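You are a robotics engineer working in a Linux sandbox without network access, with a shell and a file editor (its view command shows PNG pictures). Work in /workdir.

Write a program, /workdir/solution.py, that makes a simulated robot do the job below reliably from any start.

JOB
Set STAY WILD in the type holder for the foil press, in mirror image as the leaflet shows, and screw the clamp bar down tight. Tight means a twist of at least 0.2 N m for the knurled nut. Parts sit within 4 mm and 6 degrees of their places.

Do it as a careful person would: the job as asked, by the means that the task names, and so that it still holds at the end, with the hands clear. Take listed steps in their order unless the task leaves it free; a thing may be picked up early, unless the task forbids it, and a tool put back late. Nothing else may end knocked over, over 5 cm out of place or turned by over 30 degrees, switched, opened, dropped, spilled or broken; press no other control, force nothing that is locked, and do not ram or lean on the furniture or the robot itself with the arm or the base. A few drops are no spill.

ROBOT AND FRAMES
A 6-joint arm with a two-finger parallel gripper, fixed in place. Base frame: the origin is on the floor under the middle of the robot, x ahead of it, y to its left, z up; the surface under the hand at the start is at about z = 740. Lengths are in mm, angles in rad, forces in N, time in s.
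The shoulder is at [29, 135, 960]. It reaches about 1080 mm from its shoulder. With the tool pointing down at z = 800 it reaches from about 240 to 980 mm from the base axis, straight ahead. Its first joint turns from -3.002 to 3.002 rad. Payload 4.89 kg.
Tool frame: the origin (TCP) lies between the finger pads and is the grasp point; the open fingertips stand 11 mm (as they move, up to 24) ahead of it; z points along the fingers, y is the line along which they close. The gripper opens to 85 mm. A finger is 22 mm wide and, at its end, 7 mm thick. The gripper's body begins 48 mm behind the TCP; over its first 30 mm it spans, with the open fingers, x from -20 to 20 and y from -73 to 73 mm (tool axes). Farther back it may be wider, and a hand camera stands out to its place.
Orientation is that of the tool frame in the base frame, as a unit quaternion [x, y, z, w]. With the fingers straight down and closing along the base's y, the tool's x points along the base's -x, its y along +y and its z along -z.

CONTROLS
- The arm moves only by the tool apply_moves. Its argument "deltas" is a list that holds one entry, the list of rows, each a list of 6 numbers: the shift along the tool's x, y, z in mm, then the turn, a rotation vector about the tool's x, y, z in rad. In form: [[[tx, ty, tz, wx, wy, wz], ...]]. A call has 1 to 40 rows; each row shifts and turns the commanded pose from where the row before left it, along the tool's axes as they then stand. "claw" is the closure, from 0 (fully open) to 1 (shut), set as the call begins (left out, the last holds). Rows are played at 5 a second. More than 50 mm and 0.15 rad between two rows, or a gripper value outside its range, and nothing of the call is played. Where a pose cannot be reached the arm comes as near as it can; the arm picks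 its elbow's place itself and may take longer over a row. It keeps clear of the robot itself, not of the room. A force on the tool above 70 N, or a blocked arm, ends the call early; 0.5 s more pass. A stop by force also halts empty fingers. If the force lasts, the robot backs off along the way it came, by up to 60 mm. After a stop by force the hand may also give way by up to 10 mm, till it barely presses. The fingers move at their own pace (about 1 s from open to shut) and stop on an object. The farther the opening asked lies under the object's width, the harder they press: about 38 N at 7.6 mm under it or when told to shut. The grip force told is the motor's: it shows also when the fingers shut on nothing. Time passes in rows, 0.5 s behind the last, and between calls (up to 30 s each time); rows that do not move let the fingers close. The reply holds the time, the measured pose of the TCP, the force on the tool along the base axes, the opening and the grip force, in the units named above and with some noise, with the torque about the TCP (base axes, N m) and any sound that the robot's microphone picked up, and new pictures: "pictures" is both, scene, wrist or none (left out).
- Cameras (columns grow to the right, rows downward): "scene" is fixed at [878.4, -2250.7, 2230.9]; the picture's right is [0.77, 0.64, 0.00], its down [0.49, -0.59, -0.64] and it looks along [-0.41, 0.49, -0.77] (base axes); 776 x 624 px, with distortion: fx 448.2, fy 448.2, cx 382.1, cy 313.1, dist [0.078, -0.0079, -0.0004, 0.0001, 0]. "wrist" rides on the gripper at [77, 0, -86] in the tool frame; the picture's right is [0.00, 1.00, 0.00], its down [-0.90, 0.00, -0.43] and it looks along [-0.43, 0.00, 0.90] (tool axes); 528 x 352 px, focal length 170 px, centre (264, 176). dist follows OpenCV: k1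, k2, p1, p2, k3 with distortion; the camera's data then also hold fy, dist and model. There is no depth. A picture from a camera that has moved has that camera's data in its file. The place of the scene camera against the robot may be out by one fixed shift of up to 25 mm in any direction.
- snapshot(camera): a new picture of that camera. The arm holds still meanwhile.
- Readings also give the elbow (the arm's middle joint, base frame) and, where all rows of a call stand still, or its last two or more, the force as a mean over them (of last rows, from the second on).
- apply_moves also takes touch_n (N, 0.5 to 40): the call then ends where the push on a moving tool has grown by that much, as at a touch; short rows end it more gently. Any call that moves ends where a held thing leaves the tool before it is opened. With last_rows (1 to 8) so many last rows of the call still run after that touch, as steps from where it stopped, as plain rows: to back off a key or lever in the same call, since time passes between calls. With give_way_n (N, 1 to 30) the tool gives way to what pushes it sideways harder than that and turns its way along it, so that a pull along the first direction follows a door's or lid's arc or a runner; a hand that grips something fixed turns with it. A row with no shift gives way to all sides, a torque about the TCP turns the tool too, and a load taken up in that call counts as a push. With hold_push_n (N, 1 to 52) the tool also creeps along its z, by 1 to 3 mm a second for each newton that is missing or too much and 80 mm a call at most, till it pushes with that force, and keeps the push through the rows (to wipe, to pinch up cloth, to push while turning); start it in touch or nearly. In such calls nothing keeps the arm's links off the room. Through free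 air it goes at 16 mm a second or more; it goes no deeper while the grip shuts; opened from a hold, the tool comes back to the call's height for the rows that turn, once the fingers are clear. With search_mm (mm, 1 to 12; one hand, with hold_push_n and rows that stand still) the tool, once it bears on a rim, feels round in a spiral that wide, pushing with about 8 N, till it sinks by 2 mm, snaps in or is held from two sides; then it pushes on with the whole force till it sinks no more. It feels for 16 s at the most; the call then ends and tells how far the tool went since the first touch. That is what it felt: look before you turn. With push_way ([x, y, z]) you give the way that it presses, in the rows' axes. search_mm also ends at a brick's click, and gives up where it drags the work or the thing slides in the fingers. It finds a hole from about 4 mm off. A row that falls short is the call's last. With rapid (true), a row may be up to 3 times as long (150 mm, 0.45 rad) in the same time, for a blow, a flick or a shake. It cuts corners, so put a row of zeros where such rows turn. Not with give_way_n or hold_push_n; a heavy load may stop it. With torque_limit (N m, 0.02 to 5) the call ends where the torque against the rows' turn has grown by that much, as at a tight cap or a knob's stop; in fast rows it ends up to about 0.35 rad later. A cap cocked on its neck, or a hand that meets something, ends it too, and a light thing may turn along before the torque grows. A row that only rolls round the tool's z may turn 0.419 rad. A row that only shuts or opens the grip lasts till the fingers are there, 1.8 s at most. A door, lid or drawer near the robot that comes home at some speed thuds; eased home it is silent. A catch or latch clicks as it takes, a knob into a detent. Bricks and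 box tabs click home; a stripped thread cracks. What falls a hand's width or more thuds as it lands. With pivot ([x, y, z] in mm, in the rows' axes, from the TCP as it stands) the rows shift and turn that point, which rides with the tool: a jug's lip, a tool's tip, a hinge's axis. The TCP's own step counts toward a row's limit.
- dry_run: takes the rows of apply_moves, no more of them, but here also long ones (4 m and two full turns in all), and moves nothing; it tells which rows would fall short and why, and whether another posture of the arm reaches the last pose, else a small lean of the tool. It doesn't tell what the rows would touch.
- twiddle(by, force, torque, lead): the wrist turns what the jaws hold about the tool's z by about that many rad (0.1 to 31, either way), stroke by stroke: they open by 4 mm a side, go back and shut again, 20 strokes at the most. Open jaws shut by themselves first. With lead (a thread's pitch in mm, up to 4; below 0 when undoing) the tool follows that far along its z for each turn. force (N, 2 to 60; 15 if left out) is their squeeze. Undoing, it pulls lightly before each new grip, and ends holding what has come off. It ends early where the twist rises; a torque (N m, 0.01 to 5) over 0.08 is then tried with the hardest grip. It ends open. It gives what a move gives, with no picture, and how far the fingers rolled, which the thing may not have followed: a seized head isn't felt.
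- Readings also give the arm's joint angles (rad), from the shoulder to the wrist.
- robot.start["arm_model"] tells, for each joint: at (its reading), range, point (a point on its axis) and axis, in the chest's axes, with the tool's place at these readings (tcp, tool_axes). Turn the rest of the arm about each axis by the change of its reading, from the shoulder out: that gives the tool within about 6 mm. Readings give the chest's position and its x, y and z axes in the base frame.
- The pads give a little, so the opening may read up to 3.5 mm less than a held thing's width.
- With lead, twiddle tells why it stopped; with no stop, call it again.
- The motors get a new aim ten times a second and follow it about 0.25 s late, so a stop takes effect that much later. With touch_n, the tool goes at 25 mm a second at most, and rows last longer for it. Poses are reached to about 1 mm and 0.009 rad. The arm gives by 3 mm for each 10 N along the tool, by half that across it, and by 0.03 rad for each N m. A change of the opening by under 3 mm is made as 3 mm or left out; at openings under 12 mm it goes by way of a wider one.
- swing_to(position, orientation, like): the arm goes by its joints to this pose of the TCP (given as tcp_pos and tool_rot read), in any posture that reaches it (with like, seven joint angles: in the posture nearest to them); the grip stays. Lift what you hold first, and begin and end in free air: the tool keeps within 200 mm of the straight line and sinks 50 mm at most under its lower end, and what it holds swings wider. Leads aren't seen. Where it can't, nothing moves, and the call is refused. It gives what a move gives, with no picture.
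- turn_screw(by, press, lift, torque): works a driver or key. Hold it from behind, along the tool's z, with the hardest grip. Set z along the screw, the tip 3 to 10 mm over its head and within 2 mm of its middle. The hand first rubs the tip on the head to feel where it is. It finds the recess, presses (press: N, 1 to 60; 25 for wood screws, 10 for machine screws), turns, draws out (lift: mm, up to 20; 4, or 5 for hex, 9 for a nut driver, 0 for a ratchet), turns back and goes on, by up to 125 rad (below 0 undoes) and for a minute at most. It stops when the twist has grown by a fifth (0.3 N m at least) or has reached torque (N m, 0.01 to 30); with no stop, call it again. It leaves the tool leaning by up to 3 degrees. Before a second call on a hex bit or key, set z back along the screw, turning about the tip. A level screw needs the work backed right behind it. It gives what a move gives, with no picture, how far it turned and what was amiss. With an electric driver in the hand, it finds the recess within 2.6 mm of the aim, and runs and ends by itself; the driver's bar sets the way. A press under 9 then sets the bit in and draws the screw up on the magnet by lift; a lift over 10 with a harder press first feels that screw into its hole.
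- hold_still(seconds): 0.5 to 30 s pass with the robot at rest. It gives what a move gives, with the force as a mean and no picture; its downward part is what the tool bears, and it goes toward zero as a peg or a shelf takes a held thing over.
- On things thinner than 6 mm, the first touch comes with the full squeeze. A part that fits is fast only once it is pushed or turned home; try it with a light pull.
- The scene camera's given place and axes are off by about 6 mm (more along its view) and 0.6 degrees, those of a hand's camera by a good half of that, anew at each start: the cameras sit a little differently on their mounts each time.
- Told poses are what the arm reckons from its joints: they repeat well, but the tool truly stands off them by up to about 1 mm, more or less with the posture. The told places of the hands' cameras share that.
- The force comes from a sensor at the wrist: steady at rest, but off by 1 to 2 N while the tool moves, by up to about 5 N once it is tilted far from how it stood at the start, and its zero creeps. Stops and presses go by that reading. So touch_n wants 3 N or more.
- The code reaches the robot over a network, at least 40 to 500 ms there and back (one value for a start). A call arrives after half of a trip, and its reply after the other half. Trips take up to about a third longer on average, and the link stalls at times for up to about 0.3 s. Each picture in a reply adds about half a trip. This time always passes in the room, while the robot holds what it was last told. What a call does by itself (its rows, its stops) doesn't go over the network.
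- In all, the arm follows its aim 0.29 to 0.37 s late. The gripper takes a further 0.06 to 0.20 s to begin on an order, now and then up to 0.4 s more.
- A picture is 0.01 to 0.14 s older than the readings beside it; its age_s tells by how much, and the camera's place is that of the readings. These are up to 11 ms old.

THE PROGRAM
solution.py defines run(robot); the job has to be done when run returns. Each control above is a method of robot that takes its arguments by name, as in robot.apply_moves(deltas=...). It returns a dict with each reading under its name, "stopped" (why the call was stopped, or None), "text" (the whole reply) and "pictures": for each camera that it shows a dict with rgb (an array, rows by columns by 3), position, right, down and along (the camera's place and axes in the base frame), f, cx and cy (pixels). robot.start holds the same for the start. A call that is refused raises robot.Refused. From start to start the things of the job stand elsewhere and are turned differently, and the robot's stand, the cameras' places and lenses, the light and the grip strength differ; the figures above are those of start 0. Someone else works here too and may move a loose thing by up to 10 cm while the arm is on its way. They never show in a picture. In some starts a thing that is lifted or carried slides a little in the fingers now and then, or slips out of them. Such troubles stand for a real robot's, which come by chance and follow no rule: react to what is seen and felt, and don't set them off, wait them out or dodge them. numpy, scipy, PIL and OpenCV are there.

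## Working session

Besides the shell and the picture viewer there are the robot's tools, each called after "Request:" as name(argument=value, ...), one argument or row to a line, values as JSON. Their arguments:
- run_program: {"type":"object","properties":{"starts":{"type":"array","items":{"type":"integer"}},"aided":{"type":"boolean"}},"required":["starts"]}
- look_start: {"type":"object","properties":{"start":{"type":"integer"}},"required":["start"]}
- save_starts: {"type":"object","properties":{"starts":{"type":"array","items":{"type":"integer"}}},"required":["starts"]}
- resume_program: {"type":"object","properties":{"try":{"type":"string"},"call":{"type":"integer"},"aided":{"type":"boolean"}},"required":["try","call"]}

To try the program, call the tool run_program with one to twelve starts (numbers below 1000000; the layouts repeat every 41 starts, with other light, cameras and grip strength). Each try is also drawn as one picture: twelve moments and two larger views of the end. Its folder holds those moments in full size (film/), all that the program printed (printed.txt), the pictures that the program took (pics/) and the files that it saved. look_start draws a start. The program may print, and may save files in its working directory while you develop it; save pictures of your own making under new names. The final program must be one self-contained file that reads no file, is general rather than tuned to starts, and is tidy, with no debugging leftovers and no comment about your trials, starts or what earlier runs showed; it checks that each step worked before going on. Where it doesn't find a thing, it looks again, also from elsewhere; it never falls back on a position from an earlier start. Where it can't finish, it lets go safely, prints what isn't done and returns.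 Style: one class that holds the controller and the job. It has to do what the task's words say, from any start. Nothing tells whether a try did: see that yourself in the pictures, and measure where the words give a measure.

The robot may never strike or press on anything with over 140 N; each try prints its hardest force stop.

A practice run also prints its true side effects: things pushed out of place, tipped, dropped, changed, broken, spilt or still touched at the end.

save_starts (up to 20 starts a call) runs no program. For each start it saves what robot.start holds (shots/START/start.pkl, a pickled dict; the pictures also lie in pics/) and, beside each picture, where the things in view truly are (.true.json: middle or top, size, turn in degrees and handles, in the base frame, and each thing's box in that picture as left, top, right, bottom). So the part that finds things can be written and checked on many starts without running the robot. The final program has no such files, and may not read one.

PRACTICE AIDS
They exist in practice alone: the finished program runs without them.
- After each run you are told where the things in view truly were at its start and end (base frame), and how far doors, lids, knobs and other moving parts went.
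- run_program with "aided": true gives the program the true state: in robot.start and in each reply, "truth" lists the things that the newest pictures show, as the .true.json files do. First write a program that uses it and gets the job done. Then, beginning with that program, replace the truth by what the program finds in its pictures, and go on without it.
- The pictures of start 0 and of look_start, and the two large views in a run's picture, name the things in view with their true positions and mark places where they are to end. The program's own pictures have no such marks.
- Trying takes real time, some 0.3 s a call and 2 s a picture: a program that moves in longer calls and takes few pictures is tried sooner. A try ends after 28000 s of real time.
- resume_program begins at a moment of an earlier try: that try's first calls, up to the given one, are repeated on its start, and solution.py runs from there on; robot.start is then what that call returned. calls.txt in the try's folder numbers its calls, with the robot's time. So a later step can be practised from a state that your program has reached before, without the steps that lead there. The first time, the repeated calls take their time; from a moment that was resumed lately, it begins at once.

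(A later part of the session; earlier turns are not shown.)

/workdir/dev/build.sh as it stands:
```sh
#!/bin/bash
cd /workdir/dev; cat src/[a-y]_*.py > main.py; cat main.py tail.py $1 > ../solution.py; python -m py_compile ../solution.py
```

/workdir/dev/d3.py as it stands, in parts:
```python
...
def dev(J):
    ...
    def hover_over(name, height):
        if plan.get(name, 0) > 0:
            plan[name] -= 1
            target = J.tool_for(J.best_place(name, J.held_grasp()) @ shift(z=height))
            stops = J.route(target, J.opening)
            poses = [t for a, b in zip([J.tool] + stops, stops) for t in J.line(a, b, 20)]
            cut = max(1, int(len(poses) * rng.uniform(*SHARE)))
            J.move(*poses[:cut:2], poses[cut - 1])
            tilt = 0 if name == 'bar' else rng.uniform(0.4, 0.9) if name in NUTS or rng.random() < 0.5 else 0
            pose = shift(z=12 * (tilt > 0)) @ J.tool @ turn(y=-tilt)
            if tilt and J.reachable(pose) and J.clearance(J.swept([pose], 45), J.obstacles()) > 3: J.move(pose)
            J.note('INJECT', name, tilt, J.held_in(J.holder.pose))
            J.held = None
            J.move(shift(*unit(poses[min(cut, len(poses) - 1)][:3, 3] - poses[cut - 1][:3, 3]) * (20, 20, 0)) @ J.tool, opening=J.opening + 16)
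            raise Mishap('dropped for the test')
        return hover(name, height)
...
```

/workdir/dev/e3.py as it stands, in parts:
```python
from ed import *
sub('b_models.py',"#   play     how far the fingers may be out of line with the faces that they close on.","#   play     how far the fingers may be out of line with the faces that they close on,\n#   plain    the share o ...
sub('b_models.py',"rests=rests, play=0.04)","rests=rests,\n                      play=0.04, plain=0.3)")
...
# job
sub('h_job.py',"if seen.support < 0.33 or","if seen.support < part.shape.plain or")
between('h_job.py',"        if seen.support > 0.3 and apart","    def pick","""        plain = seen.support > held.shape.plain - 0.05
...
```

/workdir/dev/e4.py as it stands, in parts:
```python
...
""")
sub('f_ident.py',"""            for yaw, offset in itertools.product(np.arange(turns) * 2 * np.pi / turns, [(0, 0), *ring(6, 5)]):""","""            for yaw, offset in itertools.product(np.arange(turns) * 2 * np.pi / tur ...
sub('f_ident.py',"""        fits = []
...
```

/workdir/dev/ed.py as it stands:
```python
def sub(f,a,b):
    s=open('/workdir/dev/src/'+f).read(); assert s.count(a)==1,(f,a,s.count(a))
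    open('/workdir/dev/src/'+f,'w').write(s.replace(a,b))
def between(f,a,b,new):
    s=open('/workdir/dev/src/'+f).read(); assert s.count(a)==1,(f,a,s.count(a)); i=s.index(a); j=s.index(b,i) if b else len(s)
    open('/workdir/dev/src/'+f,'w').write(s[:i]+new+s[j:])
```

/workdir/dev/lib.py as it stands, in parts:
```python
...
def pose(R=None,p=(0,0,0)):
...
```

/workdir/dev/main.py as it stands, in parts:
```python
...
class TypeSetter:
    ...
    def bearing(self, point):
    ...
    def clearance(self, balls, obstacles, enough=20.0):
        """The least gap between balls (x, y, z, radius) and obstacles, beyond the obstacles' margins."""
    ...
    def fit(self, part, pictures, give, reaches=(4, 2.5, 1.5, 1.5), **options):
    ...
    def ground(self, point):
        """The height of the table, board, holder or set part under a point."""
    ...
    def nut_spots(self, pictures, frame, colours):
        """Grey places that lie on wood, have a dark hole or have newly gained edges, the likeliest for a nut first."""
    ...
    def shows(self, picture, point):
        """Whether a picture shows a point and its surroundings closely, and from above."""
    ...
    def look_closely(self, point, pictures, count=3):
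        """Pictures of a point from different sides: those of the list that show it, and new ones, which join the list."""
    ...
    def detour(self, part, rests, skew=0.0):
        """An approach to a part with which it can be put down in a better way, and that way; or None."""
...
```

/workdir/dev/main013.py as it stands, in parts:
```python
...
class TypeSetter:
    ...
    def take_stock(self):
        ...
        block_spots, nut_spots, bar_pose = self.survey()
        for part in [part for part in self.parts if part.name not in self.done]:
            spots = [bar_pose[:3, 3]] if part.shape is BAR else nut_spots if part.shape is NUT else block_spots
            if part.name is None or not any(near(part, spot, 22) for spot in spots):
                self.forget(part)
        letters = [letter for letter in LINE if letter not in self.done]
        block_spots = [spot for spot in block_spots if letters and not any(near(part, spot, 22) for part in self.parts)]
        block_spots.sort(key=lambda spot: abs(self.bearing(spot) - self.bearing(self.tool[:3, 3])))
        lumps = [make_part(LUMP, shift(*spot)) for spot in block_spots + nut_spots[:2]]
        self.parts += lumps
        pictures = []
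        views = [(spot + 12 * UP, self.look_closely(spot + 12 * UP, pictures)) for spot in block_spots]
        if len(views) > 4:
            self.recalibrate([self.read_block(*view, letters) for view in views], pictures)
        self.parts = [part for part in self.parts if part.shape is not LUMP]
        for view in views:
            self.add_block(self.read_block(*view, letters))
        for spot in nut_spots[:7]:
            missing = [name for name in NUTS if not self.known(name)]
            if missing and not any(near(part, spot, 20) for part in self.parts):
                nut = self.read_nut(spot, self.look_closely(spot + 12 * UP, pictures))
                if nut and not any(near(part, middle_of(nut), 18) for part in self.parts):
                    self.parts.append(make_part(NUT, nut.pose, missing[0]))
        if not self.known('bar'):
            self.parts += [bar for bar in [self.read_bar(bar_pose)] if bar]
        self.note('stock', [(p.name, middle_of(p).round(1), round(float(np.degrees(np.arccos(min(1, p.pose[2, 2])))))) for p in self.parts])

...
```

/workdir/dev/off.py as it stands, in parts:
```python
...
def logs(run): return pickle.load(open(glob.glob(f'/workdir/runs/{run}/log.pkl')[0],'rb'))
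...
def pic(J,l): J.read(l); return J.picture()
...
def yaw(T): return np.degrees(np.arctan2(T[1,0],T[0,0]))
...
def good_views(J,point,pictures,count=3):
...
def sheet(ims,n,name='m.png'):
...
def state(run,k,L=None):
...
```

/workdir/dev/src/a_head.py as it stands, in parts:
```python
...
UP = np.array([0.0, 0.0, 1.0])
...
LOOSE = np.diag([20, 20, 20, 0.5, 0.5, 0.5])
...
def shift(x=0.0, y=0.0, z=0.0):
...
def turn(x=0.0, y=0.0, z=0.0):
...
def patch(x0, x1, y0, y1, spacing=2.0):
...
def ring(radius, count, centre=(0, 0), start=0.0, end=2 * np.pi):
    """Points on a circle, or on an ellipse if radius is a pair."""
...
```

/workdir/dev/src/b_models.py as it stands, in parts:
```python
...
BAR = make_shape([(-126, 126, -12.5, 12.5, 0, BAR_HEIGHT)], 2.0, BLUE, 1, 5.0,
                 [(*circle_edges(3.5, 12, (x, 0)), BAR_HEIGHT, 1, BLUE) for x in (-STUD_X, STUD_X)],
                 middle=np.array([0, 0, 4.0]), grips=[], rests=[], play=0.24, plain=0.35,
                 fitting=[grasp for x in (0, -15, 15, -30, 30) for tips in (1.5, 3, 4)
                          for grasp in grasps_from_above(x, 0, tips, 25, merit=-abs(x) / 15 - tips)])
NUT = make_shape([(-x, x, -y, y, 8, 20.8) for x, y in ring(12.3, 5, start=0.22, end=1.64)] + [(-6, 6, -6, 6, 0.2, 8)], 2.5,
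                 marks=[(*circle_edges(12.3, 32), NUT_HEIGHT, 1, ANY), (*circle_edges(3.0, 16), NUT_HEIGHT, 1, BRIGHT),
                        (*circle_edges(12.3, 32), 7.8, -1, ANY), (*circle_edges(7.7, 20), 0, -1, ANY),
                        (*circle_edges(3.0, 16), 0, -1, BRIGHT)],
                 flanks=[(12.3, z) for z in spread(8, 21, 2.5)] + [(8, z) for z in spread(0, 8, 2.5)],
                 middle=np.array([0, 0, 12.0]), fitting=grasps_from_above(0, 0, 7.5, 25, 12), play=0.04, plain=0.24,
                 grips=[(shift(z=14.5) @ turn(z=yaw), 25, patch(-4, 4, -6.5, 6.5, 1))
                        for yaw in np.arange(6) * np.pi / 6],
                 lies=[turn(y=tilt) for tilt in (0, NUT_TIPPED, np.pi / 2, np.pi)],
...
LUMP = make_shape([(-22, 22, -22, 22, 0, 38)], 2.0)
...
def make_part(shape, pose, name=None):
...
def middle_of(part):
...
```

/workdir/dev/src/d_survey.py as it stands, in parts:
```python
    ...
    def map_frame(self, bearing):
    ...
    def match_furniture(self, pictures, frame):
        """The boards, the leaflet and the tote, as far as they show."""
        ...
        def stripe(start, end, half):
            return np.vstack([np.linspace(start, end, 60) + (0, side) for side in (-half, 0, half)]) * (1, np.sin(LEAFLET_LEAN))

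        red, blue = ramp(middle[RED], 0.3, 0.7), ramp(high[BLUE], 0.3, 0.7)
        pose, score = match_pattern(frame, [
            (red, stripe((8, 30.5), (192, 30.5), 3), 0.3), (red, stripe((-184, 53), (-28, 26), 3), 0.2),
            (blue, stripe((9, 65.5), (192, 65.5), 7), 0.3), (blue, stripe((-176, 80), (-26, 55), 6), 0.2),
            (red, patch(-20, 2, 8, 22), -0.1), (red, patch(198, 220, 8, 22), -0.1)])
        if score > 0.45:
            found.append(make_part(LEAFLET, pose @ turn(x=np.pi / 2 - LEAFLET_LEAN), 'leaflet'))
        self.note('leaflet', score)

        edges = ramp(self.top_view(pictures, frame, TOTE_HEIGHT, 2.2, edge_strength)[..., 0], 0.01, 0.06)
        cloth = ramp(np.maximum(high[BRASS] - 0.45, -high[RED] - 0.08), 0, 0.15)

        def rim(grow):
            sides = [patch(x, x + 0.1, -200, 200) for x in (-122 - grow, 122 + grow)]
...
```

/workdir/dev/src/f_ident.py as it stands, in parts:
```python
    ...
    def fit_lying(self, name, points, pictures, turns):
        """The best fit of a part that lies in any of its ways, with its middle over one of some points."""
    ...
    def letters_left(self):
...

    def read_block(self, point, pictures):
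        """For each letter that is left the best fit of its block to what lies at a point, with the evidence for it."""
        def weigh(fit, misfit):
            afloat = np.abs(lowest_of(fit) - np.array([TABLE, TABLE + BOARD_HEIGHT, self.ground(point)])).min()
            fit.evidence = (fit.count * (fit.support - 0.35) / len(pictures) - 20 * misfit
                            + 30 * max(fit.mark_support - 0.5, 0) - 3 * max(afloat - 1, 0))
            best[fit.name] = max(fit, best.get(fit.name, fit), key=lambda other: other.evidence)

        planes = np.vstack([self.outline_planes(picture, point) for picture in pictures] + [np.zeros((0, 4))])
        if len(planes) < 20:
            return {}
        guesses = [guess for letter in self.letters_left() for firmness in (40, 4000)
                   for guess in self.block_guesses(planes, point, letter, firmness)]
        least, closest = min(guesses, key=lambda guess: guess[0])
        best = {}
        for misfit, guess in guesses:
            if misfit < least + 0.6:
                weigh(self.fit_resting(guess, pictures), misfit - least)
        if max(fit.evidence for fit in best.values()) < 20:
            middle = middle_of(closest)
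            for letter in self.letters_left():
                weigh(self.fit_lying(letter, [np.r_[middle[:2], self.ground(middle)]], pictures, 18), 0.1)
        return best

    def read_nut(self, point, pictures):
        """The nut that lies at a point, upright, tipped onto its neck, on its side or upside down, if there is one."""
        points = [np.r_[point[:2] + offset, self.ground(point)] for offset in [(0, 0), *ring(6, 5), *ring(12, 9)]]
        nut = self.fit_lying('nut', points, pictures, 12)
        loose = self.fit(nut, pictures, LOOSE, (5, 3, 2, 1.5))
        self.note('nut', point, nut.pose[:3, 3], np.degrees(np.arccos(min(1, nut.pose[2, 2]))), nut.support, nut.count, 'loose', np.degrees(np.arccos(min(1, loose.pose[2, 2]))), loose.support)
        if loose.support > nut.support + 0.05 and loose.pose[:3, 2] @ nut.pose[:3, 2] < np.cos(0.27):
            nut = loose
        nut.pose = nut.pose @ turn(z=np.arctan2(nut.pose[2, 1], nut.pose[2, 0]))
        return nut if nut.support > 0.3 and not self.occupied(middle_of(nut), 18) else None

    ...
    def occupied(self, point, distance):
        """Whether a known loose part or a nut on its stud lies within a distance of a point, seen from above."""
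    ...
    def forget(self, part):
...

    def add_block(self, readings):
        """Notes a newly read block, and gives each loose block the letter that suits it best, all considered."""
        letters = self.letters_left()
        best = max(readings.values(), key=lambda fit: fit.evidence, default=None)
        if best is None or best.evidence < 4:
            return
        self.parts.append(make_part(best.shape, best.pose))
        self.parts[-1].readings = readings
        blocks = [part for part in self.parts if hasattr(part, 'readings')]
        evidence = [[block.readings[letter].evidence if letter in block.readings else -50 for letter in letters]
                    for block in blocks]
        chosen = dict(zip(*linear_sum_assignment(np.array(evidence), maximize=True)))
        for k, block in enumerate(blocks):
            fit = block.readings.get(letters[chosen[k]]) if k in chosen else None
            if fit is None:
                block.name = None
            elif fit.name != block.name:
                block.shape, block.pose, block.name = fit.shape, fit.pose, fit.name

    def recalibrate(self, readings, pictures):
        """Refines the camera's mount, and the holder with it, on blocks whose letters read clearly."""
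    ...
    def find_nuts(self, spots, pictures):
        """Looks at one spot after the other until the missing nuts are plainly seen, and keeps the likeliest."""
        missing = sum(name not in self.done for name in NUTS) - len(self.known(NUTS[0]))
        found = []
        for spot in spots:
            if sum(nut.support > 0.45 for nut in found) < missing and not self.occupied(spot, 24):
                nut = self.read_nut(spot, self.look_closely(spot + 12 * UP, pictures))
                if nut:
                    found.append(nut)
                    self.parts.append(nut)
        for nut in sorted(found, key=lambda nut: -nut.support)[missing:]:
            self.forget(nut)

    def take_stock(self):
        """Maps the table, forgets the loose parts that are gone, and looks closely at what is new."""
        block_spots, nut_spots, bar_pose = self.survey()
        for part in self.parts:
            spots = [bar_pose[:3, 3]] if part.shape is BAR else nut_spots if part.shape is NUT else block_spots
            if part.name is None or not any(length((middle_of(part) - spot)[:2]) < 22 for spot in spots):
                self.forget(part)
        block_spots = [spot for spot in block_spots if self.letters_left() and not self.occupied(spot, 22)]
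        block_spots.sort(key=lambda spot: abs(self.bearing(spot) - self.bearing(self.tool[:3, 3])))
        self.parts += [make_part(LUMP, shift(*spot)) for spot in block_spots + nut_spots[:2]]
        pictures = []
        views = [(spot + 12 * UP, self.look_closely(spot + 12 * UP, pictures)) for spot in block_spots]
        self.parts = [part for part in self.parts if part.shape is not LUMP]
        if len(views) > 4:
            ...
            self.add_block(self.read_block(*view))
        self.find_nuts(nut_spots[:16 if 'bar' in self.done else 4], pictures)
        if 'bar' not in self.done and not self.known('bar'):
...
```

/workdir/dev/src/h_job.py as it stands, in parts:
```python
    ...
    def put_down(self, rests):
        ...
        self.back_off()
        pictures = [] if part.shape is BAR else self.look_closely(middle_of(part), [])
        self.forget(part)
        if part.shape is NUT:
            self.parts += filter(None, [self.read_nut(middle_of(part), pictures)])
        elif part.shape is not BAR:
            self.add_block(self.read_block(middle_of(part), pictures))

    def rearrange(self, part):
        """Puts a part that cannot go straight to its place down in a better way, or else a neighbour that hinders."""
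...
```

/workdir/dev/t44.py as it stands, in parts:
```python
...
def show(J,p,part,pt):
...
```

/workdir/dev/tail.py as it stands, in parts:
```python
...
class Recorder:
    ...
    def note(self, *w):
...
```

```bash
cd /workdir/dev; cat > t47.py <<'E'
from t44 import *
J,L=state('015_start2',329); pt=np.array((778,607,752.)); ims=[]
print([ (p.name,p.pose[:3,3],yaw(p.pose)) for p in J.furniture]); print([t for l in L[:3] for t in l['truth'] if 'leaf' in t['name']][:1])
print('gap to leaflet',J.clearance(np.array([[*pt,0]]),[p for p in J.furniture if p.name=='leaflet'],99)+6)
for a,b in ((331,359),(375,409),(425,459),(477,499),(515,535)):
    P=[pic(J,L[k]) for k in range(a,b+1) if L[k].get('pictures')]
    G=good_views(J,pt,P); print(a,len(G))
    if not G: continue
    nut=J.read_nut(pt*(1,1,0)+(3,-2,740),G)
    if nut: print(middle_of(nut),nut.pose[:3,2]); ims+=[show(J,p,nut,pt) for p in G[:3]]+[np.zeros((288,288,3))]*(3-len(G[:3]))
sheet(ims,6)
E
python t47.py
```

```text
[('table', array([  0.,   0., 740.]), np.float64(0.0)), ('board', array([446.18, 727.59, 740.  ]), np.float64(134.89903818362728)), ('board', array([879.43, 314.94, 740.  ]), np.float64(129.2889407667276)), ('leaflet', array([746.52, 659.79, 740.  ]), np.float64(-50.4120418221814)), ('tote', array([288.86, 989.84, 740.  ]), np.float64(135.05734449571813))]
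[{'name': 'foil type leaflet', 'centre': [815.0, 727.0, 873.0], 'size': [420.0, 193.0, 265.0], 'yaw': -49.0, 'tilt': 0, 'foot_top_z': [740.0, 1005.0]}]
gap to leaflet 14.124688505347763
331 4
   nut [781. 605. 740.] [774.18 616.55 753.13] 89.99999500582538 0.3300922278662292 286 loose 90.76005145082028 0.3415847626777631
[779.52 605.81 753.13] [ 0.45 -0.9   0.  ]
375 3
   nut [781. 605. 740.] [782.91 605.31 760.85] 180.0 0.32114417361128716 199 loose 175.82687674012715 0.3008446130417424
[782.91 605.31 748.85] [-0.  0. -1.]
425 3
   nut [781. 605. 740.] [775.45 616.1  752.79] 90.00000972490717 0.3665765679577925 194 loose 93.61621329849827 0.381130471935388
[778.85 604.59 752.79] [ 0.28 -0.96 -0.  ]
477 3
   nut [781. 605. 740.] [792.11 609.87 745.62] 61.00000351685887 0.35488224004325014 218 loose 62.592023762356284 0.35163269613147086
[781.9  607.44 751.44] [-0.85 -0.2   0.48]
515 3
   nut [781. 605. 740.] [779.62 604.72 751.47] 90.00000106657016 0.35845023706456 244 loose 85.46551426125043 0.345445057167355
[788.72 612.54 751.47] [ 0.76  0.65 -0.  ]
```

View /workdir/dev/m.png

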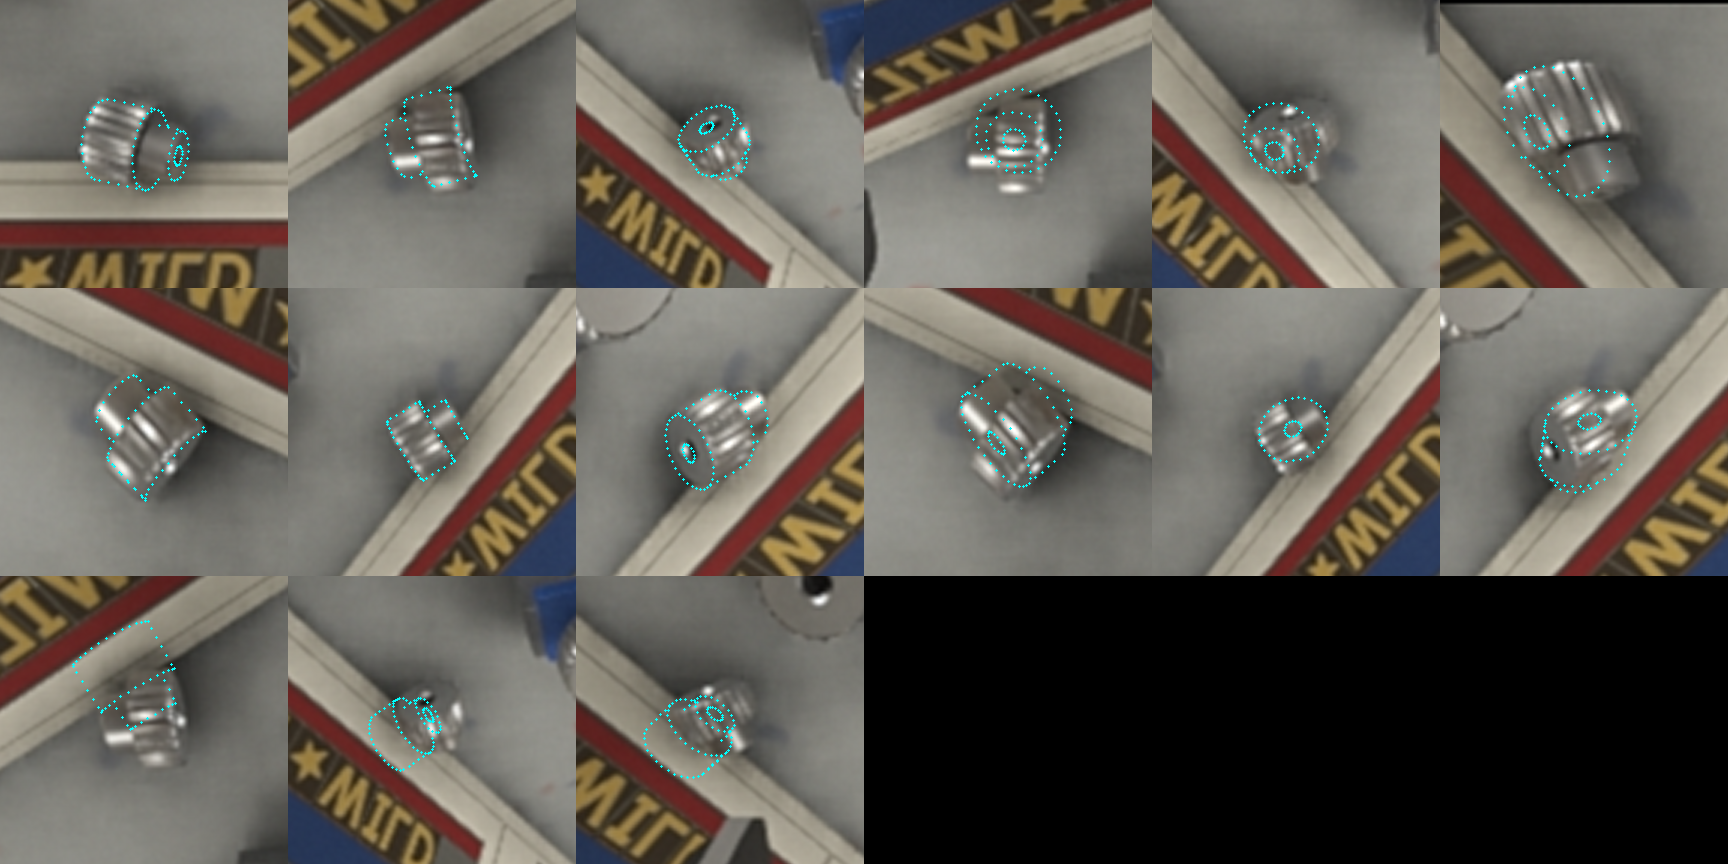

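```bash
cd /workdir/dev; cat > t48.py <<'E'
from t44 import *
J,L=state('015_start2',329); pt=np.array((778,607,752.)); ims=[]
P=[pic(J,L[k]) for k in range(331,560) if L[k].get('pictures')]
P=[p for p in P if J.shows(p,pt)]; print(len(P)); rng=np.random.default_rng(0); J.note=lambda *a:None
for n in (3,5,7):
  for r in range(6):
    G=good_views(J,pt,[P[i] for i in rng.permutation(len(P))],n-1); t=time.time()
    pts=[np.r_[pt[:2]+(3,-2)+o,740] for o in [(0,0),*ring(6,5),*ring(12,9)]]
    nut=J.fit_lying('nut',pts,G,12)
    print(len(G),middle_of(nut),nut.pose[:3,2],round(nut.support,2),nut.count,round(time.time()-t,1))
E
python t48.py
```

```text
22
3 [788.85 612.63 751.29] [ 0.76  0.65 -0.  ] 0.36 247 4.8
3 [778.37 604.54 751.67] [ 0.3  -0.95 -0.  ] 0.42 199 4.7
3 [778.67 604.07 754.19] [ 0.31 -0.95  0.  ] 0.38 195 4.8
3 [778.32 604.6  751.77] [ 0.29 -0.96 -0.  ] 0.43 199 4.9
3 [782.03 608.11 751.45] [-0.94 -0.33  0.  ] 0.35 228 4.9
3 [781.82 607.44 751.7 ] [-0.84 -0.23  0.48] 0.35 218 4.8
5 [778.61 605.03 752.27] [ 0.37 -0.93 -0.  ] 0.39 374 7.6
5 [778.35 604.75 752.2 ] [ 0.3  -0.95 -0.  ] 0.39 345 7.6
5 [778.39 604.74 752.18] [ 0.3  -0.95 -0.  ] 0.39 345 7.6
5 [778.31 604.49 751.48] [ 0.3  -0.96 -0.  ] 0.4 334 7.7
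4 [778.29 604.65 751.92] [ 0.3  -0.95 -0.  ] 0.38 288 6.5
5 [778.35 604.77 752.27] [ 0.31 -0.95 -0.  ] 0.4 347 7.9
5 [778.36 604.61 751.84] [ 0.3  -0.95 -0.  ] 0.36 344 8.0
5 [777.77 604.44 751.76] [ 0.32 -0.95 -0.  ] 0.36 342 7.8
5 [778.45 604.81 752.25] [ 0.31 -0.95 -0.  ] 0.41 345 7.9
5 [778.45 604.77 751.99] [ 0.36 -0.93 -0.  ] 0.38 338 7.9
5 [778.31 604.49 751.48] [ 0.3  -0.96 -0.  ] 0.4 334 8.0
5 [778.38 604.22 750.98] [ 0.27 -0.96  0.  ] 0.36 333 8.1
```

```bash
cd /workdir/dev; python - <<'E'
from ed import *
sub('b_models.py','''                        for yaw in np.arange(6) * np.pi / 6],''','''                        for yaw in np.arange(6) * np.pi / 6] + [(shift(z=10.5) @ turn(x=np.pi / 2), 21, patch(-5, 5, -5, 5, 1))],''')
E
cat > t49.py <<'E'
from t44 import *
J,L=state('015_start2',329); pt=np.array((778,607,752.))
P=[pic(J,L[k]) for k in range(331,560) if L[k].get('pictures')]
G=good_views(J,pt,P,4); nut=J.read_nut(pt*(1,1,0)+(3,-2,740),G); J.parts=[nut]; J.held=None
for skew in (0,0.2,0.35):
    t=time.time(); p=J.detour(nut,NUT.rests,skew); print(skew,p and (p[0].grasp.width,np.degrees(np.arccos(-p[0].tool[2,2])),p[0].opening,p[0].merit,p[1][2,:3]),time.time()-t)
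    if p: break
J,L=state('015_start1',712); pt=np.array((482,458,774.))
P=[pic(J,L[k]) for k in range(612,738) if L[k].get('pictures')]
for n in (2,3,4):
    G=good_views(J,pt,P,n); print(len(G)); J.read_nut(pt-12*UP,G)
E
python t49.py
```

```text
   nut [781. 605. 740.] [774.7  616.05 751.77] 90.00001038303006 0.3694759510077528 341 loose 91.86626682949976 0.4126923407526217
0 (21, np.float64(15.000000000003485), np.int64(41), np.float64(-4.144344452415032), array([0.5 , 0.87, 0.  ])) 6.56483793258667
3
   nut [482. 458. 762.] [478.5  461.44 775.38] 90.00000704010851 0.29496489649685725 199 loose 99.86728050704608 0.27843720206989264
3
   nut [482. 458. 762.] [478.5  461.44 775.38] 90.00000704010851 0.29496489649685725 199 loose 99.86728050704608 0.27843720206989264
3
   nut [482. 458. 762.] [478.5  461.44 775.38] 90.00000704010851 0.29496489649685725 199 loose 99.86728050704608 0.27843720206989264
```

```bash
cd /workdir/dev; python - <<'E'
from ed import *
sub('f_ident.py','''    def read_block(self, point, pictures):''','''    def read_block(self, point, pictures, thorough=False):''')
sub('f_ident.py','''        if max(fit.evidence for fit in best.values()) < 20:
''','''        if thorough:
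''')
sub('f_ident.py','''        """The nut that lies at a point, upright, tipped onto its neck, on its side or upside down, if there is one."""
        points = [np.r_[point[:2] + offset, self.ground(point)] for offset in [(0, 0), *ring(6, 5), *ring(12, 9)]]
        nut = self.fit_lying('nut', points, pictures, 12)
        loose = self.fit(nut, pictures, LOOSE, (5, 3, 2, 1.5))
        self.note('nut', point,''','''        """The nut that lies at a point, if there is one. Where that is unclear, it is looked at from more sides."""
        points = [np.r_[point[:2] + offset, self.ground(point)] for offset in [(0, 0), *ring(6, 5), *ring(12, 9)]]
        for count in (3, 5):
            views = self.look_closely(points[0] + 12 * UP, pictures, count)
            nut = self.fit_lying('nut', points, views, 12)
            if not 0.27 < nut.support < 0.48:
                break
        loose = self.fit(nut, views, LOOSE, (5, 3, 2, 1.5))
        self.note('nut', len(views), point,''')
sub('f_ident.py','''    def add_block(self, readings):
        """Notes a newly read block, and gives each loose block the letter that suits it best, all considered."""
        letters = self.letters_left()
        best = max(readings.values(), key=lambda fit: fit.evidence, default=None)
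        if best is None or best.evidence < 4:
            return
''','''    def add_block(self, point, pictures):
        """Reads the block at a point, and gives each loose block the letter that suits it best, all considered."""
        for count in (3, 5):
            readings = self.read_block(point, self.look_closely(point, pictures, count), thorough=count > 3)
            best = max(readings.values(), key=lambda fit: fit.evidence, default=None)
            self.note('block', count, point, *[f'{f.name}:{f.evidence:.0f}/{np.degrees(np.arccos(min(1, f.pose[2, 2]))):.0f}' for f in sorted(readings.values(), key=lambda f: -f.evidence)[:3]])
            if best and best.evidence > 18:
                break
        if best is None or best.evidence < 4:
            return
        letters = self.letters_left()
''')
sub('f_ident.py','''            if sum(nut.support > 0.45 for nut in found) < missing and not self.occupied(spot, 24):
                nut = self.read_nut(spot, self.look_closely(spot + 12 * UP, pictures))''','''            if sum(nut.support > 0.36 for nut in found) < missing and not self.occupied(spot, 24):
                nut = self.read_nut(spot, pictures)''')
between('f_ident.py','        self.parts += [make_part(LUMP','        self.find_nuts(','''        lumps = [make_part(LUMP, shift(*spot)) for spot in block_spots + nut_spots[:2]]
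        self.parts += lumps
        pictures = []
        views = [(spot + 12 * UP, self.look_closely(spot + 12 * UP, pictures)) for spot in block_spots]
        if len(views) > 4:
            self.recalibrate([self.read_block(*view) for view in views], pictures)
        for point, _ in views:
            self.add_block(point, pictures)
        for lump in lumps:
            self.forget(lump)
''')
sub('h_job.py','''        pictures = [] if part.shape is BAR else self.look_closely(middle_of(part), [])
        self.forget(part)
        if part.shape is NUT:
            self.parts += filter(None, [self.read_nut(middle_of(part), pictures)])
        elif part.shape is not BAR:
            self.add_block(self.read_block(middle_of(part), pictures))
''','''        if part.shape is NUT:
            self.parts += filter(None, [self.read_nut(middle_of(part), [])])
        elif part.shape is not BAR:
            self.add_block(middle_of(part), [])
        self.forget(part)
''')
sub('f_ident.py','''        return nut if nut.support > 0.3 and not self.occupied(middle_of(nut), 18) else None''','''        return nut if nut.support > 0.3 else None''')
sub('f_ident.py','''                if nut:
                    found.append(nut)''','''                if nut and not self.occupied(middle_of(nut), 18):
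                    found.append(nut)''')
E
grep -h " leaflet \| tote " ../runs/01[45]_*/out.txt | awk '{print $3,$4}' | sort | uniq -c | awk '{printf "%s:%s(%s) ",$2,$3,$1}'; grep -h " stock \| recal" -c ../runs/014_*/out.txt | tr '\n' ' '
```

```text
leaflet:0.42(5) leaflet:0.43(2) leaflet:0.44(6) leaflet:0.45(7) leaflet:0.46(6) leaflet:0.47(3) leaflet:0.48(1) leaflet:0.49(3) leaflet:0.5(1) leaflet:0.51(1) leaflet:0.52(1) leaflet:0.58(3) leaflet:0.59(1) leaflet:0.6(2) leaflet:0.61(5) leaflet:0.62(12) leaflet:0.63(8) leaflet:0.64(5) leaflet:0.65(12) leaflet:0.66(15) leaflet:0.67(12) leaflet:0.68(3) leaflet:0.69(3) leaflet:0.7(3) leaflet:0.71(2) leaflet:0.76(3) leaflet:0.77(2) tote:0.58(2) tote:0.59(1) tote:0.6(1) tote:0.61(3) tote:0.62(8) tote:0.63(3) tote:0.64(4) tote:0.65(4) tote:0.66(2) tote:0.67(4) tote:0.68(3) tote:0.69(13) tote:0.7(10) tote:0.71(6) tote:0.72(4) tote:0.73(2) tote:0.74(8) tote:0.75(3) tote:0.76(5) tote:0.77(4) tote:0.78(1) tote:0.79(3) tote:0.8(3) tote:0.81(2) tote:0.82(5) tote:0.83(4) tote:0.84(1) tote:0.85(4) tote:0.86(1) tote:0.87(3) tote:0.88(2) tote:0.89(3) tote:0.9(2) tote:0.91(3) 2 2 3 2 8 2 2 3 5 8 3 3 
```

```bash
cd /workdir/dev; sed -i 's/if score > 0.45:/if score > 0.28:/' src/d_survey.py; cat > t50.py <<'E'
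from off import *
for run in sys.argv[1:]:
    L=logs(run); ks=[int(l.split()[0]) for l in open(f'/workdir/runs/{run}/out.txt') if ' leaflet ' in l][:3]
    T=[t for l in L[:30] for t in l.get('truth') or [] if 'leaflet' in t['name']][0]
    for k in ks:
        J,_=state(run,k+1,L); idx=[i for i in range(k+1) if L[i].get('pictures')][-13:]; P=[pic(J,L[i]) for i in idx]; sc=[]
        J.note=lambda *a:sc.append(round(a[1],2)); F=J.match_furniture(P,J.map_frame(J.bearing(J.holder.pose[:3,3])))
        lf=[p for p in F if p.name=='leaflet'][0]; a=np.radians(T['yaw']); foot=np.array(T['centre'][:2])-96.5*np.array([-np.sin(a),np.cos(a)])
        print(run,k,sc,((lf.pose[:2,3]-foot)@np.array([[np.cos(a),-np.sin(a)],[np.sin(a),np.cos(a)]])).round(1),round(yaw(lf.pose)-T['yaw'],1),[p.name for p in F])
E
python t50.py 015_start5 015_start2 015_start7 014_start20 014_start27
```

```text
015_start5 22 [np.float64(0.46), np.float64(0.61)] [2.2 2.6] -0.7 ['board', 'board', 'leaflet', 'tote']
015_start5 129 [np.float64(0.44), np.float64(0.71)] [7.2 2.5] -0.9 ['board', 'board', 'leaflet', 'tote']
015_start5 145 [np.float64(0.44), np.float64(0.7)] [6.4 2.1] -1.2 ['board', 'board', 'leaflet', 'tote']
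015_start2 20 [np.float64(0.48), np.float64(0.85)] [-3.8  1. ] -1.1 ['board', 'board', 'leaflet', 'tote']
015_start2 105 [np.float64(0.45), np.float64(0.88)] [4.2 0.5] -0.9 ['board', 'board', 'leaflet', 'tote']
015_start2 150 [np.float64(0.46), np.float64(0.91)] [5.2 0. ] -0.9 ['board', 'board', 'leaflet', 'tote']
015_start7 21 [np.float64(0.65), np.float64(0.76)] [-3.5  1.5] -0.7 ['board', 'board', 'leaflet', 'tote']
015_start7 139 [np.float64(0.65), np.float64(0.76)] [-3.4  2.3] -1.2 ['board', 'board', 'leaflet', 'tote']
015_start7 158 [np.float64(0.66), np.float64(0.74)] [-4.   2.3] -1.0 ['board', 'board', 'leaflet', 'tote']
014_start20 20 [np.float64(0.51), np.float64(0.69)] [-4.2  1.5] -1.3 ['board', 'board', 'leaflet', 'tote']
014_start27 21 [np.float64(0.61), np.float64(0.59)] [3.2 1.4] -0.9 ['board', 'board', 'leaflet', 'tote']
014_start27 115 [np.float64(0.63), np.float64(0.62)] [4. 1.] -1.0 ['board', 'board', 'leaflet', 'tote']
```

```bash
cd /workdir/dev; sed -i 's/^SALT, NBLOCK.*/SALT, NBLOCK, PBAR, NNUT, SHARE, CAP = 1, 3, 0.3, 1, (0.2, 1.0), 2600/; s/rng.uniform(0.4, 0.9) if name in NUTS or rng.random() < 0.5 else 0/rng.uniform(0.5, 1.0) * rng.choice([1, 1, -1])/; s/12 \* (tilt > 0)/25 * (tilt != 0)/' d3.py; ./build.sh d3.py; cp main.py main016.py; python -m pyflakes main.py 2>&1 | head; python - <<'E'
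from off import *
# smoke test of the stock-taking code on logged pictures
J,L=state('015_start7',139); P=[pic(J,L[k]) for k in (140,141,142)]
J.travel=lambda *a,**k:P[-1]
J.add_block(np.array((391,679,752.)),list(P)); print([(p.name,middle_of(p)) for p in J.parts])
E
```

```text
python3.13: No module named pyflakes
   block 3 [391. 679. 752.] D:-3/180 *:-4/84 I:-6/85
   block 5 [391. 679. 752.] *:16/180 D:5/90 W:5/180
[('W', array([206.66, 799.  , 758.93])), ('D', array([210.12, 666.08, 758.39])), ('L', array([376.41, 864.63, 751.06])), ('I', array([640.24, 288.04, 758.74])), ('nut', array([657.24, 386.66, 761.53])), ('nut', array([782.88, 289.57, 759.62])), ('bar', array([742.67, 395.65, 760.22])), ('*', array([390.51, 680.45, 752.43]))]
```

Request:
run_program(
  starts=[1,7,12,14,17,19],
  aided=true,
)

```text
start 1: the program ran to its end; ended at 2603 s after 625 calls; force stops 1, the hardest at 70 N; side effects: ft nut0 on the floor; picture: runs/016_start1/film.png
truly, at the start (base frame, mm): type holder middle [544.0, 544.0, 761.0], turned -124.0 degrees; letter t type block middle [784.0, 226.0, 760.0], turned -139.0 degrees; letter a type block middle [703.0, 415.0, 760.0], turned -32.0 degrees; letter y type block middle [253.0, 817.0, 760.0], turned 69.0 degrees; star type block middle [316.0, 773.0, 760.0], turned 140.0 degrees; letter w type block middle [195.0, 776.0, 760.0], turned 147.0 degrees; letter i type block middle [724.0, 295.0, 760.0], turned -117.0 degrees; letter l type block middle [507.0, 737.0, 756.0], turned 100.0 degrees; letter d type block middle [302.0, 647.0, 758.0], turned -27.0 degrees; clamp bar middle [815.0, 371.0, 760.0], turned -57.0 degrees
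truly, at the end (base frame, mm): type holder middle [544.0, 543.0, 761.0], turned -124.0 degrees; letter a type block middle [517.0, 509.0, 765.0], turned -123.0 degrees; letter y type block middle [530.0, 528.0, 765.0], turned -123.0 degrees; star type block middle [542.0, 548.0, 765.0], turned -123.0 degrees; letter w type block middle [557.0, 571.0, 765.0], turned -123.0 degrees; letter i type block middle [570.0, 589.0, 765.0], turned -123.0 degrees; letter l type block middle [578.0, 601.0, 765.0], turned -123.0 degrees; letter d type block middle [589.0, 617.0, 765.0], turned -123.0 degrees; clamp bar middle [561.0, 532.0, 766.0], turned 57.0 degrees; type board middle [335.0, 768.0, 744.0], turned -45.0 degrees; small yellow t-shirt middle [98.0, 958.0, 775.0], its own corners (two of the hem, then the upper outer ends) [[48.0, 898.0, 745.0], [92.0, 956.0, 745.0], [205.0, 922.0, 745.0], [6.0, 973.0, 745.0]], the middle of its top edge [175.0, 1001.0, 749.0], 21% lying open; foil type leaflet middle [717.0, 725.0, 873.0], turned -45.0 degrees
S: dropped for the test
Y: dropped for the test
D: dropped for the test
first nut: dropped for the test
second nut: dropped for the test
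second nut: stopped in row 1: the force on the tool passed its limit at 70 N (the readings are from after the stop); the commanded pose is now the measured one
capped

start 7: the program ran to its end; ended at 2601 s after 680 calls; force stops 0; side effects: ft nut1 on the floor; picture: runs/016_start7/film.png
truly, at the start (base frame, mm): type holder middle [469.0, 563.0, 761.0], turned -135.0 degrees; letter s type block middle [393.0, 750.0, 760.0], turned -84.0 degrees; letter t type block middle [732.0, 233.0, 760.0], turned 6.0 degrees; letter a type block middle [593.0, 378.0, 760.0], turned 73.0 degrees; letter y type block middle [315.0, 609.0, 757.0], turned 70.0 degrees; star type block middle [157.0, 837.0, 760.0], turned 18.0 degrees; letter w type block middle [207.0, 801.0, 760.0], turned -15.0 degrees; letter i type block middle [641.0, 286.0, 760.0], turned -149.0 degrees; letter l type block middle [378.0, 866.0, 752.0], turned -36.0 degrees; letter d type block middle [208.0, 665.0, 760.0], turned 111.0 degrees; clamp bar middle [743.0, 396.0, 760.0], turned -44.0 degrees; knurled nut middle [657.0, 386.0, 758.0], turned -44.0 degrees; knurled nut middle [783.0, 289.0, 758.0], turned -44.0 degrees; type board middle [240.0, 745.0, 744.0], turned -37.0 degrees
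truly, at the end (base frame, mm): type holder middle [469.0, 562.0, 761.0], turned -134.0 degrees; letter s type block middle [405.0, 503.0, 765.0], turned -134.0 degrees; letter t type block middle [419.0, 517.0, 765.0], turned -134.0 degrees; letter a type block middle [434.0, 533.0, 765.0], turned -134.0 degrees; letter y type block middle [449.0, 549.0, 765.0], turned -134.0 degrees; star type block middle [466.0, 565.0, 765.0], turned -134.0 degrees; letter w type block middle [486.0, 585.0, 765.0], turned -134.0 degrees; letter i type block middle [501.0, 600.0, 765.0], turned -134.0 degrees; letter l type block middle [511.0, 611.0, 765.0], turned -134.0 degrees; letter d type block middle [525.0, 625.0, 765.0], turned -135.0 degrees; clamp bar middle [484.0, 549.0, 766.0], turned 46.0 degrees; knurled nut middle [404.0, 468.0, 786.0], turned 22.0 degrees; clamp bar board middle [693.0, 344.0, 748.0], turned -44.0 degrees
T: dropped for the test
Y: dropped for the test
*: the part slipped out of the fingers
I: dropped for the test
first nut: dropped for the test
first nut: the fingers met something on their way to the part
second nut: dropped for the test
second nut: there is no room to take the part
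capped

start 12: the program ran to its end; ended at 1541 s after 507 calls; force stops 0; side effects: none; picture: runs/016_start12/film.png
truly, at the start (base frame, mm): type holder middle [478.0, 435.0, 761.0], turned -95.0 degrees; letter s type block middle [264.0, 856.0, 760.0], turned -77.0 degrees; letter t type block middle [721.0, 148.0, 760.0], turned 71.0 degrees; letter a type block middle [600.0, 283.0, 760.0], turned -98.0 degrees; letter y type block middle [269.0, 635.0, 760.0], turned 72.0 degrees; star type block middle [188.0, 809.0, 757.0], turned 41.0 degrees; letter w type block middle [277.0, 543.0, 758.0], turned 154.0 degrees; letter i type block middle [674.0, 225.0, 760.0], turned 92.0 degrees; letter l type block middle [363.0, 715.0, 760.0], turned -111.0 degrees; letter d type block middle [207.0, 706.0, 760.0], turned 129.0 degrees; clamp bar middle [745.0, 325.0, 760.0], turned -47.0 degrees; knurled nut middle [657.0, 353.0, 758.0], turned -84.0 degrees; knurled nut middle [769.0, 203.0, 758.0], turned -47.0 degrees
truly, at the end (base frame, mm): type holder middle [478.0, 435.0, 761.0], turned -95.0 degrees; letter s type block middle [467.0, 348.0, 765.0], turned -95.0 degrees; letter t type block middle [469.0, 368.0, 765.0], turned -95.0 degrees; letter a type block middle [470.0, 389.0, 765.0], turned -95.0 degrees; letter y type block middle [472.0, 412.0, 765.0], turned -95.0 degrees; star type block middle [474.0, 435.0, 765.0], turned -95.0 degrees; letter w type block middle [476.0, 463.0, 765.0], turned -95.0 degrees; letter i type block middle [478.0, 484.0, 765.0], turned -94.0 degrees; letter l type block middle [480.0, 499.0, 765.0], turned -94.0 degrees; letter d type block middle [481.0, 519.0, 765.0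], turned -95.0 degrees; clamp bar middle [498.0, 432.0, 766.0], turned 85.0 degrees; knurled nut middle [507.0, 545.0, 786.0], turned 128.0 degrees; knurled nut middle [488.0, 320.0, 786.0], turned -20.0 degrees; foil type leaflet middle [642.0, 665.0, 873.0], turned -49.0 degrees; type board middle [275.0, 701.0, 744.0], turned -46.0 degrees; clamp bar board middle [692.0, 276.0, 748.0], turned -47.0 degrees
S: the part slipped out of the fingers
T: dropped for the test
*: dropped for the test
I: the part slipped out of the fingers
I: dropped for the test
L: the part slipped out of the fingers
first nut: dropped for the test
second nut: dropped for the test
The line is set and the clamp bar is screwed down.

start 14: the program ran to its end; ended at 1556 s after 455 calls; force stops 0; side effects: none; picture: runs/016_start14/film.png
truly, at the start (base frame, mm): type holder middle [504.0, 558.0, 761.0], turned -41.0 degrees; letter s type block middle [452.0, 859.0, 752.0], turned -147.0 degrees; letter t type block middle [731.0, 293.0, 760.0], turned -135.0 degrees; letter a type block middle [700.0, 344.0, 760.0], turned -16.0 degrees; letter y type block middle [191.0, 850.0, 760.0], turned -180.0 degrees; star type block middle [229.0, 803.0, 760.0], turned -86.0 degrees; letter w type block middle [260.0, 689.0, 760.0], turned 151.0 degrees; letter i type block middle [676.0, 454.0, 760.0], turned 124.0 degrees; letter l type block middle [374.0, 931.0, 752.0], turned 133.0 degrees; letter d type block middle [360.0, 734.0, 760.0], turned 72.0 degrees; clamp bar middle [781.0, 427.0, 760.0], turned -45.0 degrees; knurled nut middle [695.0, 419.0, 758.0], turned -45.0 degrees; knurled nut middle [783.0, 323.0, 758.0], turned 83.0 degrees; clamp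 bar board middle [730.0, 376.0, 748.0], turned -45.0 degrees
truly, at the end (base frame, mm): type holder middle [504.0, 558.0, 761.0], turned -41.0 degrees; letter s type block middle [566.0, 498.0, 765.0], turned -41.0 degrees; letter t type block middle [551.0, 511.0, 765.0], turned -41.0 degrees; letter a type block middle [535.0, 525.0, 765.0], turned -41.0 degrees; letter y type block middle [519.0, 540.0, 765.0], turned -41.0 degrees; star type block middle [501.0, 556.0, 765.0], turned -41.0 degrees; letter w type block middle [480.0, 573.0, 765.0], turned -41.0 degrees; letter i type block middle [464.0, 588.0, 765.0], turned -41.0 degrees; letter l type block middle [453.0, 598.0, 765.0], turned -41.0 degrees; letter d type block middle [437.0, 611.0, 765.0], turned -41.0 degrees; clamp bar middle [516.0, 573.0, 766.0], turned 139.0 degrees; knurled nut middle [602.0, 499.0, 786.0], turned -22.0 degrees; knurled nut middle [432.0, 648.0, 786.0], turned -26.0 degrees; type board middle [297.0, 795.0, 744.0], turned -44.0 degrees; foil type leaflet middle [713.0, 746.0, 873.0], turned -52.0 degrees; clamp bar board middle [730.0, 376.0, 748.0], turned -45.0 degrees
*: dropped for the test
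I: dropped for the test
D: dropped for the test
bar: the bar does not sit in its place
first nut: dropped for the test
second nut: dropped for the test
The line is set and the clamp bar is screwed down.

start 17: the program ran to its end; ended at 1064 s after 368 calls; force stops 0; side effects: none; picture: runs/016_start17/film.png
truly, at the start (base frame, mm): type holder middle [603.0, 472.0, 761.0], turned -143.0 degrees; letter s type block middle [491.0, 719.0, 760.0], turned 89.0 degrees; letter t type block middle [785.0, 227.0, 760.0], turned -144.0 degrees; letter a type block middle [716.0, 293.0, 760.0], turned -9.0 degrees; letter y type block middle [257.0, 701.0, 759.0], turned -22.0 degrees; star type block middle [307.0, 838.0, 760.0], turned 34.0 degrees; letter w type block middle [387.0, 721.0, 760.0], turned -135.0 degrees; letter i type block middle [825.0, 192.0, 760.0], turned -157.0 degrees; letter l type block middle [542.0, 772.0, 752.0], turned -2.0 degrees; letter d type block middle [457.0, 644.0, 760.0], turned -148.0 degrees; clamp bar middle [856.0, 352.0, 760.0], turned -54.0 degrees; knurled nut middle [786.0, 368.0, 758.0], turned -80.0 degrees; knurled nut middle [847.0, 243.0, 758.0], turned 119.0 degrees; clamp bar board middle [797.0, 310.0, 748.0], turned -54.0 degrees
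truly, at the end (base frame, mm): type holder middle [603.0, 472.0, 761.0], turned -143.0 degrees; letter s type block middle [531.0, 423.0, 765.0], turned -143.0 degrees; letter t type block middle [547.0, 435.0, 765.0], turned -143.0 degrees; letter a type block middle [564.0, 448.0, 765.0], turned -143.0 degrees; letter y type block middle [582.0, 461.0, 765.0], turned -143.0 degrees; star type block middle [601.0, 475.0, 765.0], turned -143.0 degrees; letter w type block middle [623.0, 492.0, 765.0], turned -143.0 degrees; letter i type block middle [640.0, 505.0, 765.0], turned -143.0 degrees; letter l type block middle [652.0, 514.0, 765.0], turned -143.0 degrees; letter d type block middle [669.0, 526.0, 765.0], turned -143.0 degrees; clamp bar middle [615.0, 456.0, 766.0], turned 36.0 degrees; knurled nut middle [525.0, 388.0, 786.0], turned -68.0 degrees; knurled nut middle [706.0, 524.0, 786.0], turned -146.0 degrees; foil type leaflet middle [783.0, 663.0, 873.0], turned -45.0 degrees; clamp bar board middle [797.0, 310.0, 748.0], turned -54.0 degrees; type board middle [376.0, 730.0, 744.0], turned -45.0 degrees
T: dropped for the test
Y: dropped for the test
D: the part slipped out of the fingers
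D: the part is not where it was
bar: dropped for the test
first nut: the part slipped out of the fingers
second nut: dropped for the test
The line is set and the clamp bar is screwed down.

start 19: the program ran to its end; ended at 1969 s after 522 calls; force stops 0; side effects: none; picture: runs/016_start19/film.png
truly, at the start (base frame, mm): type holder middle [547.0, 487.0, 761.0], turned -34.0 degrees; letter s type block middle [430.0, 817.0, 752.0], turned -83.0 degrees; letter t type block middle [814.0, 194.0, 760.0], turned -113.0 degrees; letter a type block middle [679.0, 279.0, 760.0], turned -5.0 degrees; letter y type block middle [209.0, 750.0, 760.0], turned -106.0 degrees; star type block middle [305.0, 707.0, 760.0], turned -41.0 degrees; letter w type block middle [411.0, 657.0, 760.0], turned -137.0 degrees; letter i type block middle [739.0, 237.0, 760.0], turned 3.0 degrees; letter l type block middle [519.0, 700.0, 752.0], turned 145.0 degrees; letter d type block middle [365.0, 577.0, 760.0], turned -68.0 degrees; clamp bar middle [806.0, 330.0, 760.0], turned -36.0 degrees; knurled nut middle [723.0, 308.0, 758.0], turned -36.0 degrees; knurled nut middle [854.0, 215.0, 758.0], turned -36.0 degrees; clamp bar board middle [765.0, 271.0, 748.0], turned -36.0 degrees
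truly, at the end (base frame, mm): type holder middle [547.0, 487.0, 761.0], turned -34.0 degrees; letter s type block middle [617.0, 435.0, 765.0], turned -34.0 degrees; letter t type block middle [601.0, 446.0, 765.0], turned -34.0 degrees; letter a type block middle [583.0, 459.0, 765.0], turned -34.0 degrees; letter y type block middle [564.0, 471.0, 765.0], turned -34.0 degrees; star type block middle [544.0, 484.0, 765.0], turned -34.0 degrees; letter w type block middle [522.0, 499.0, 765.0], turned -34.0 degrees; letter i type block middle [504.0, 511.0, 765.0], turned -34.0 degrees; letter l type block middle [491.0, 520.0, 765.0], turned -34.0 degrees; letter d type block middle [475.0, 531.0, 765.0], turned -34.0 degrees; clamp bar middle [558.0, 503.0, 766.0], turned -34.0 degrees; knurled nut middle [464.0, 567.0, 786.0], turned 116.0 degrees; knurled nut middle [652.0, 441.0, 786.0], turned 10.0 degrees; type board middle [332.0, 700.0, 744.0], turned -46.0 degrees; foil type leaflet middle [736.0, 666.0, 873.0], turned -45.0 degrees
S: the part slipped out of the fingers
S: dropped for the test
S: the part is not where it was
A: dropped for the test
Y: the part slipped out of the fingers
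W: dropped for the test
bar: dropped for the test
first nut: dropped for the test
second nut: dropped for the test
The line is set and the clamp bar is screwed down.
```

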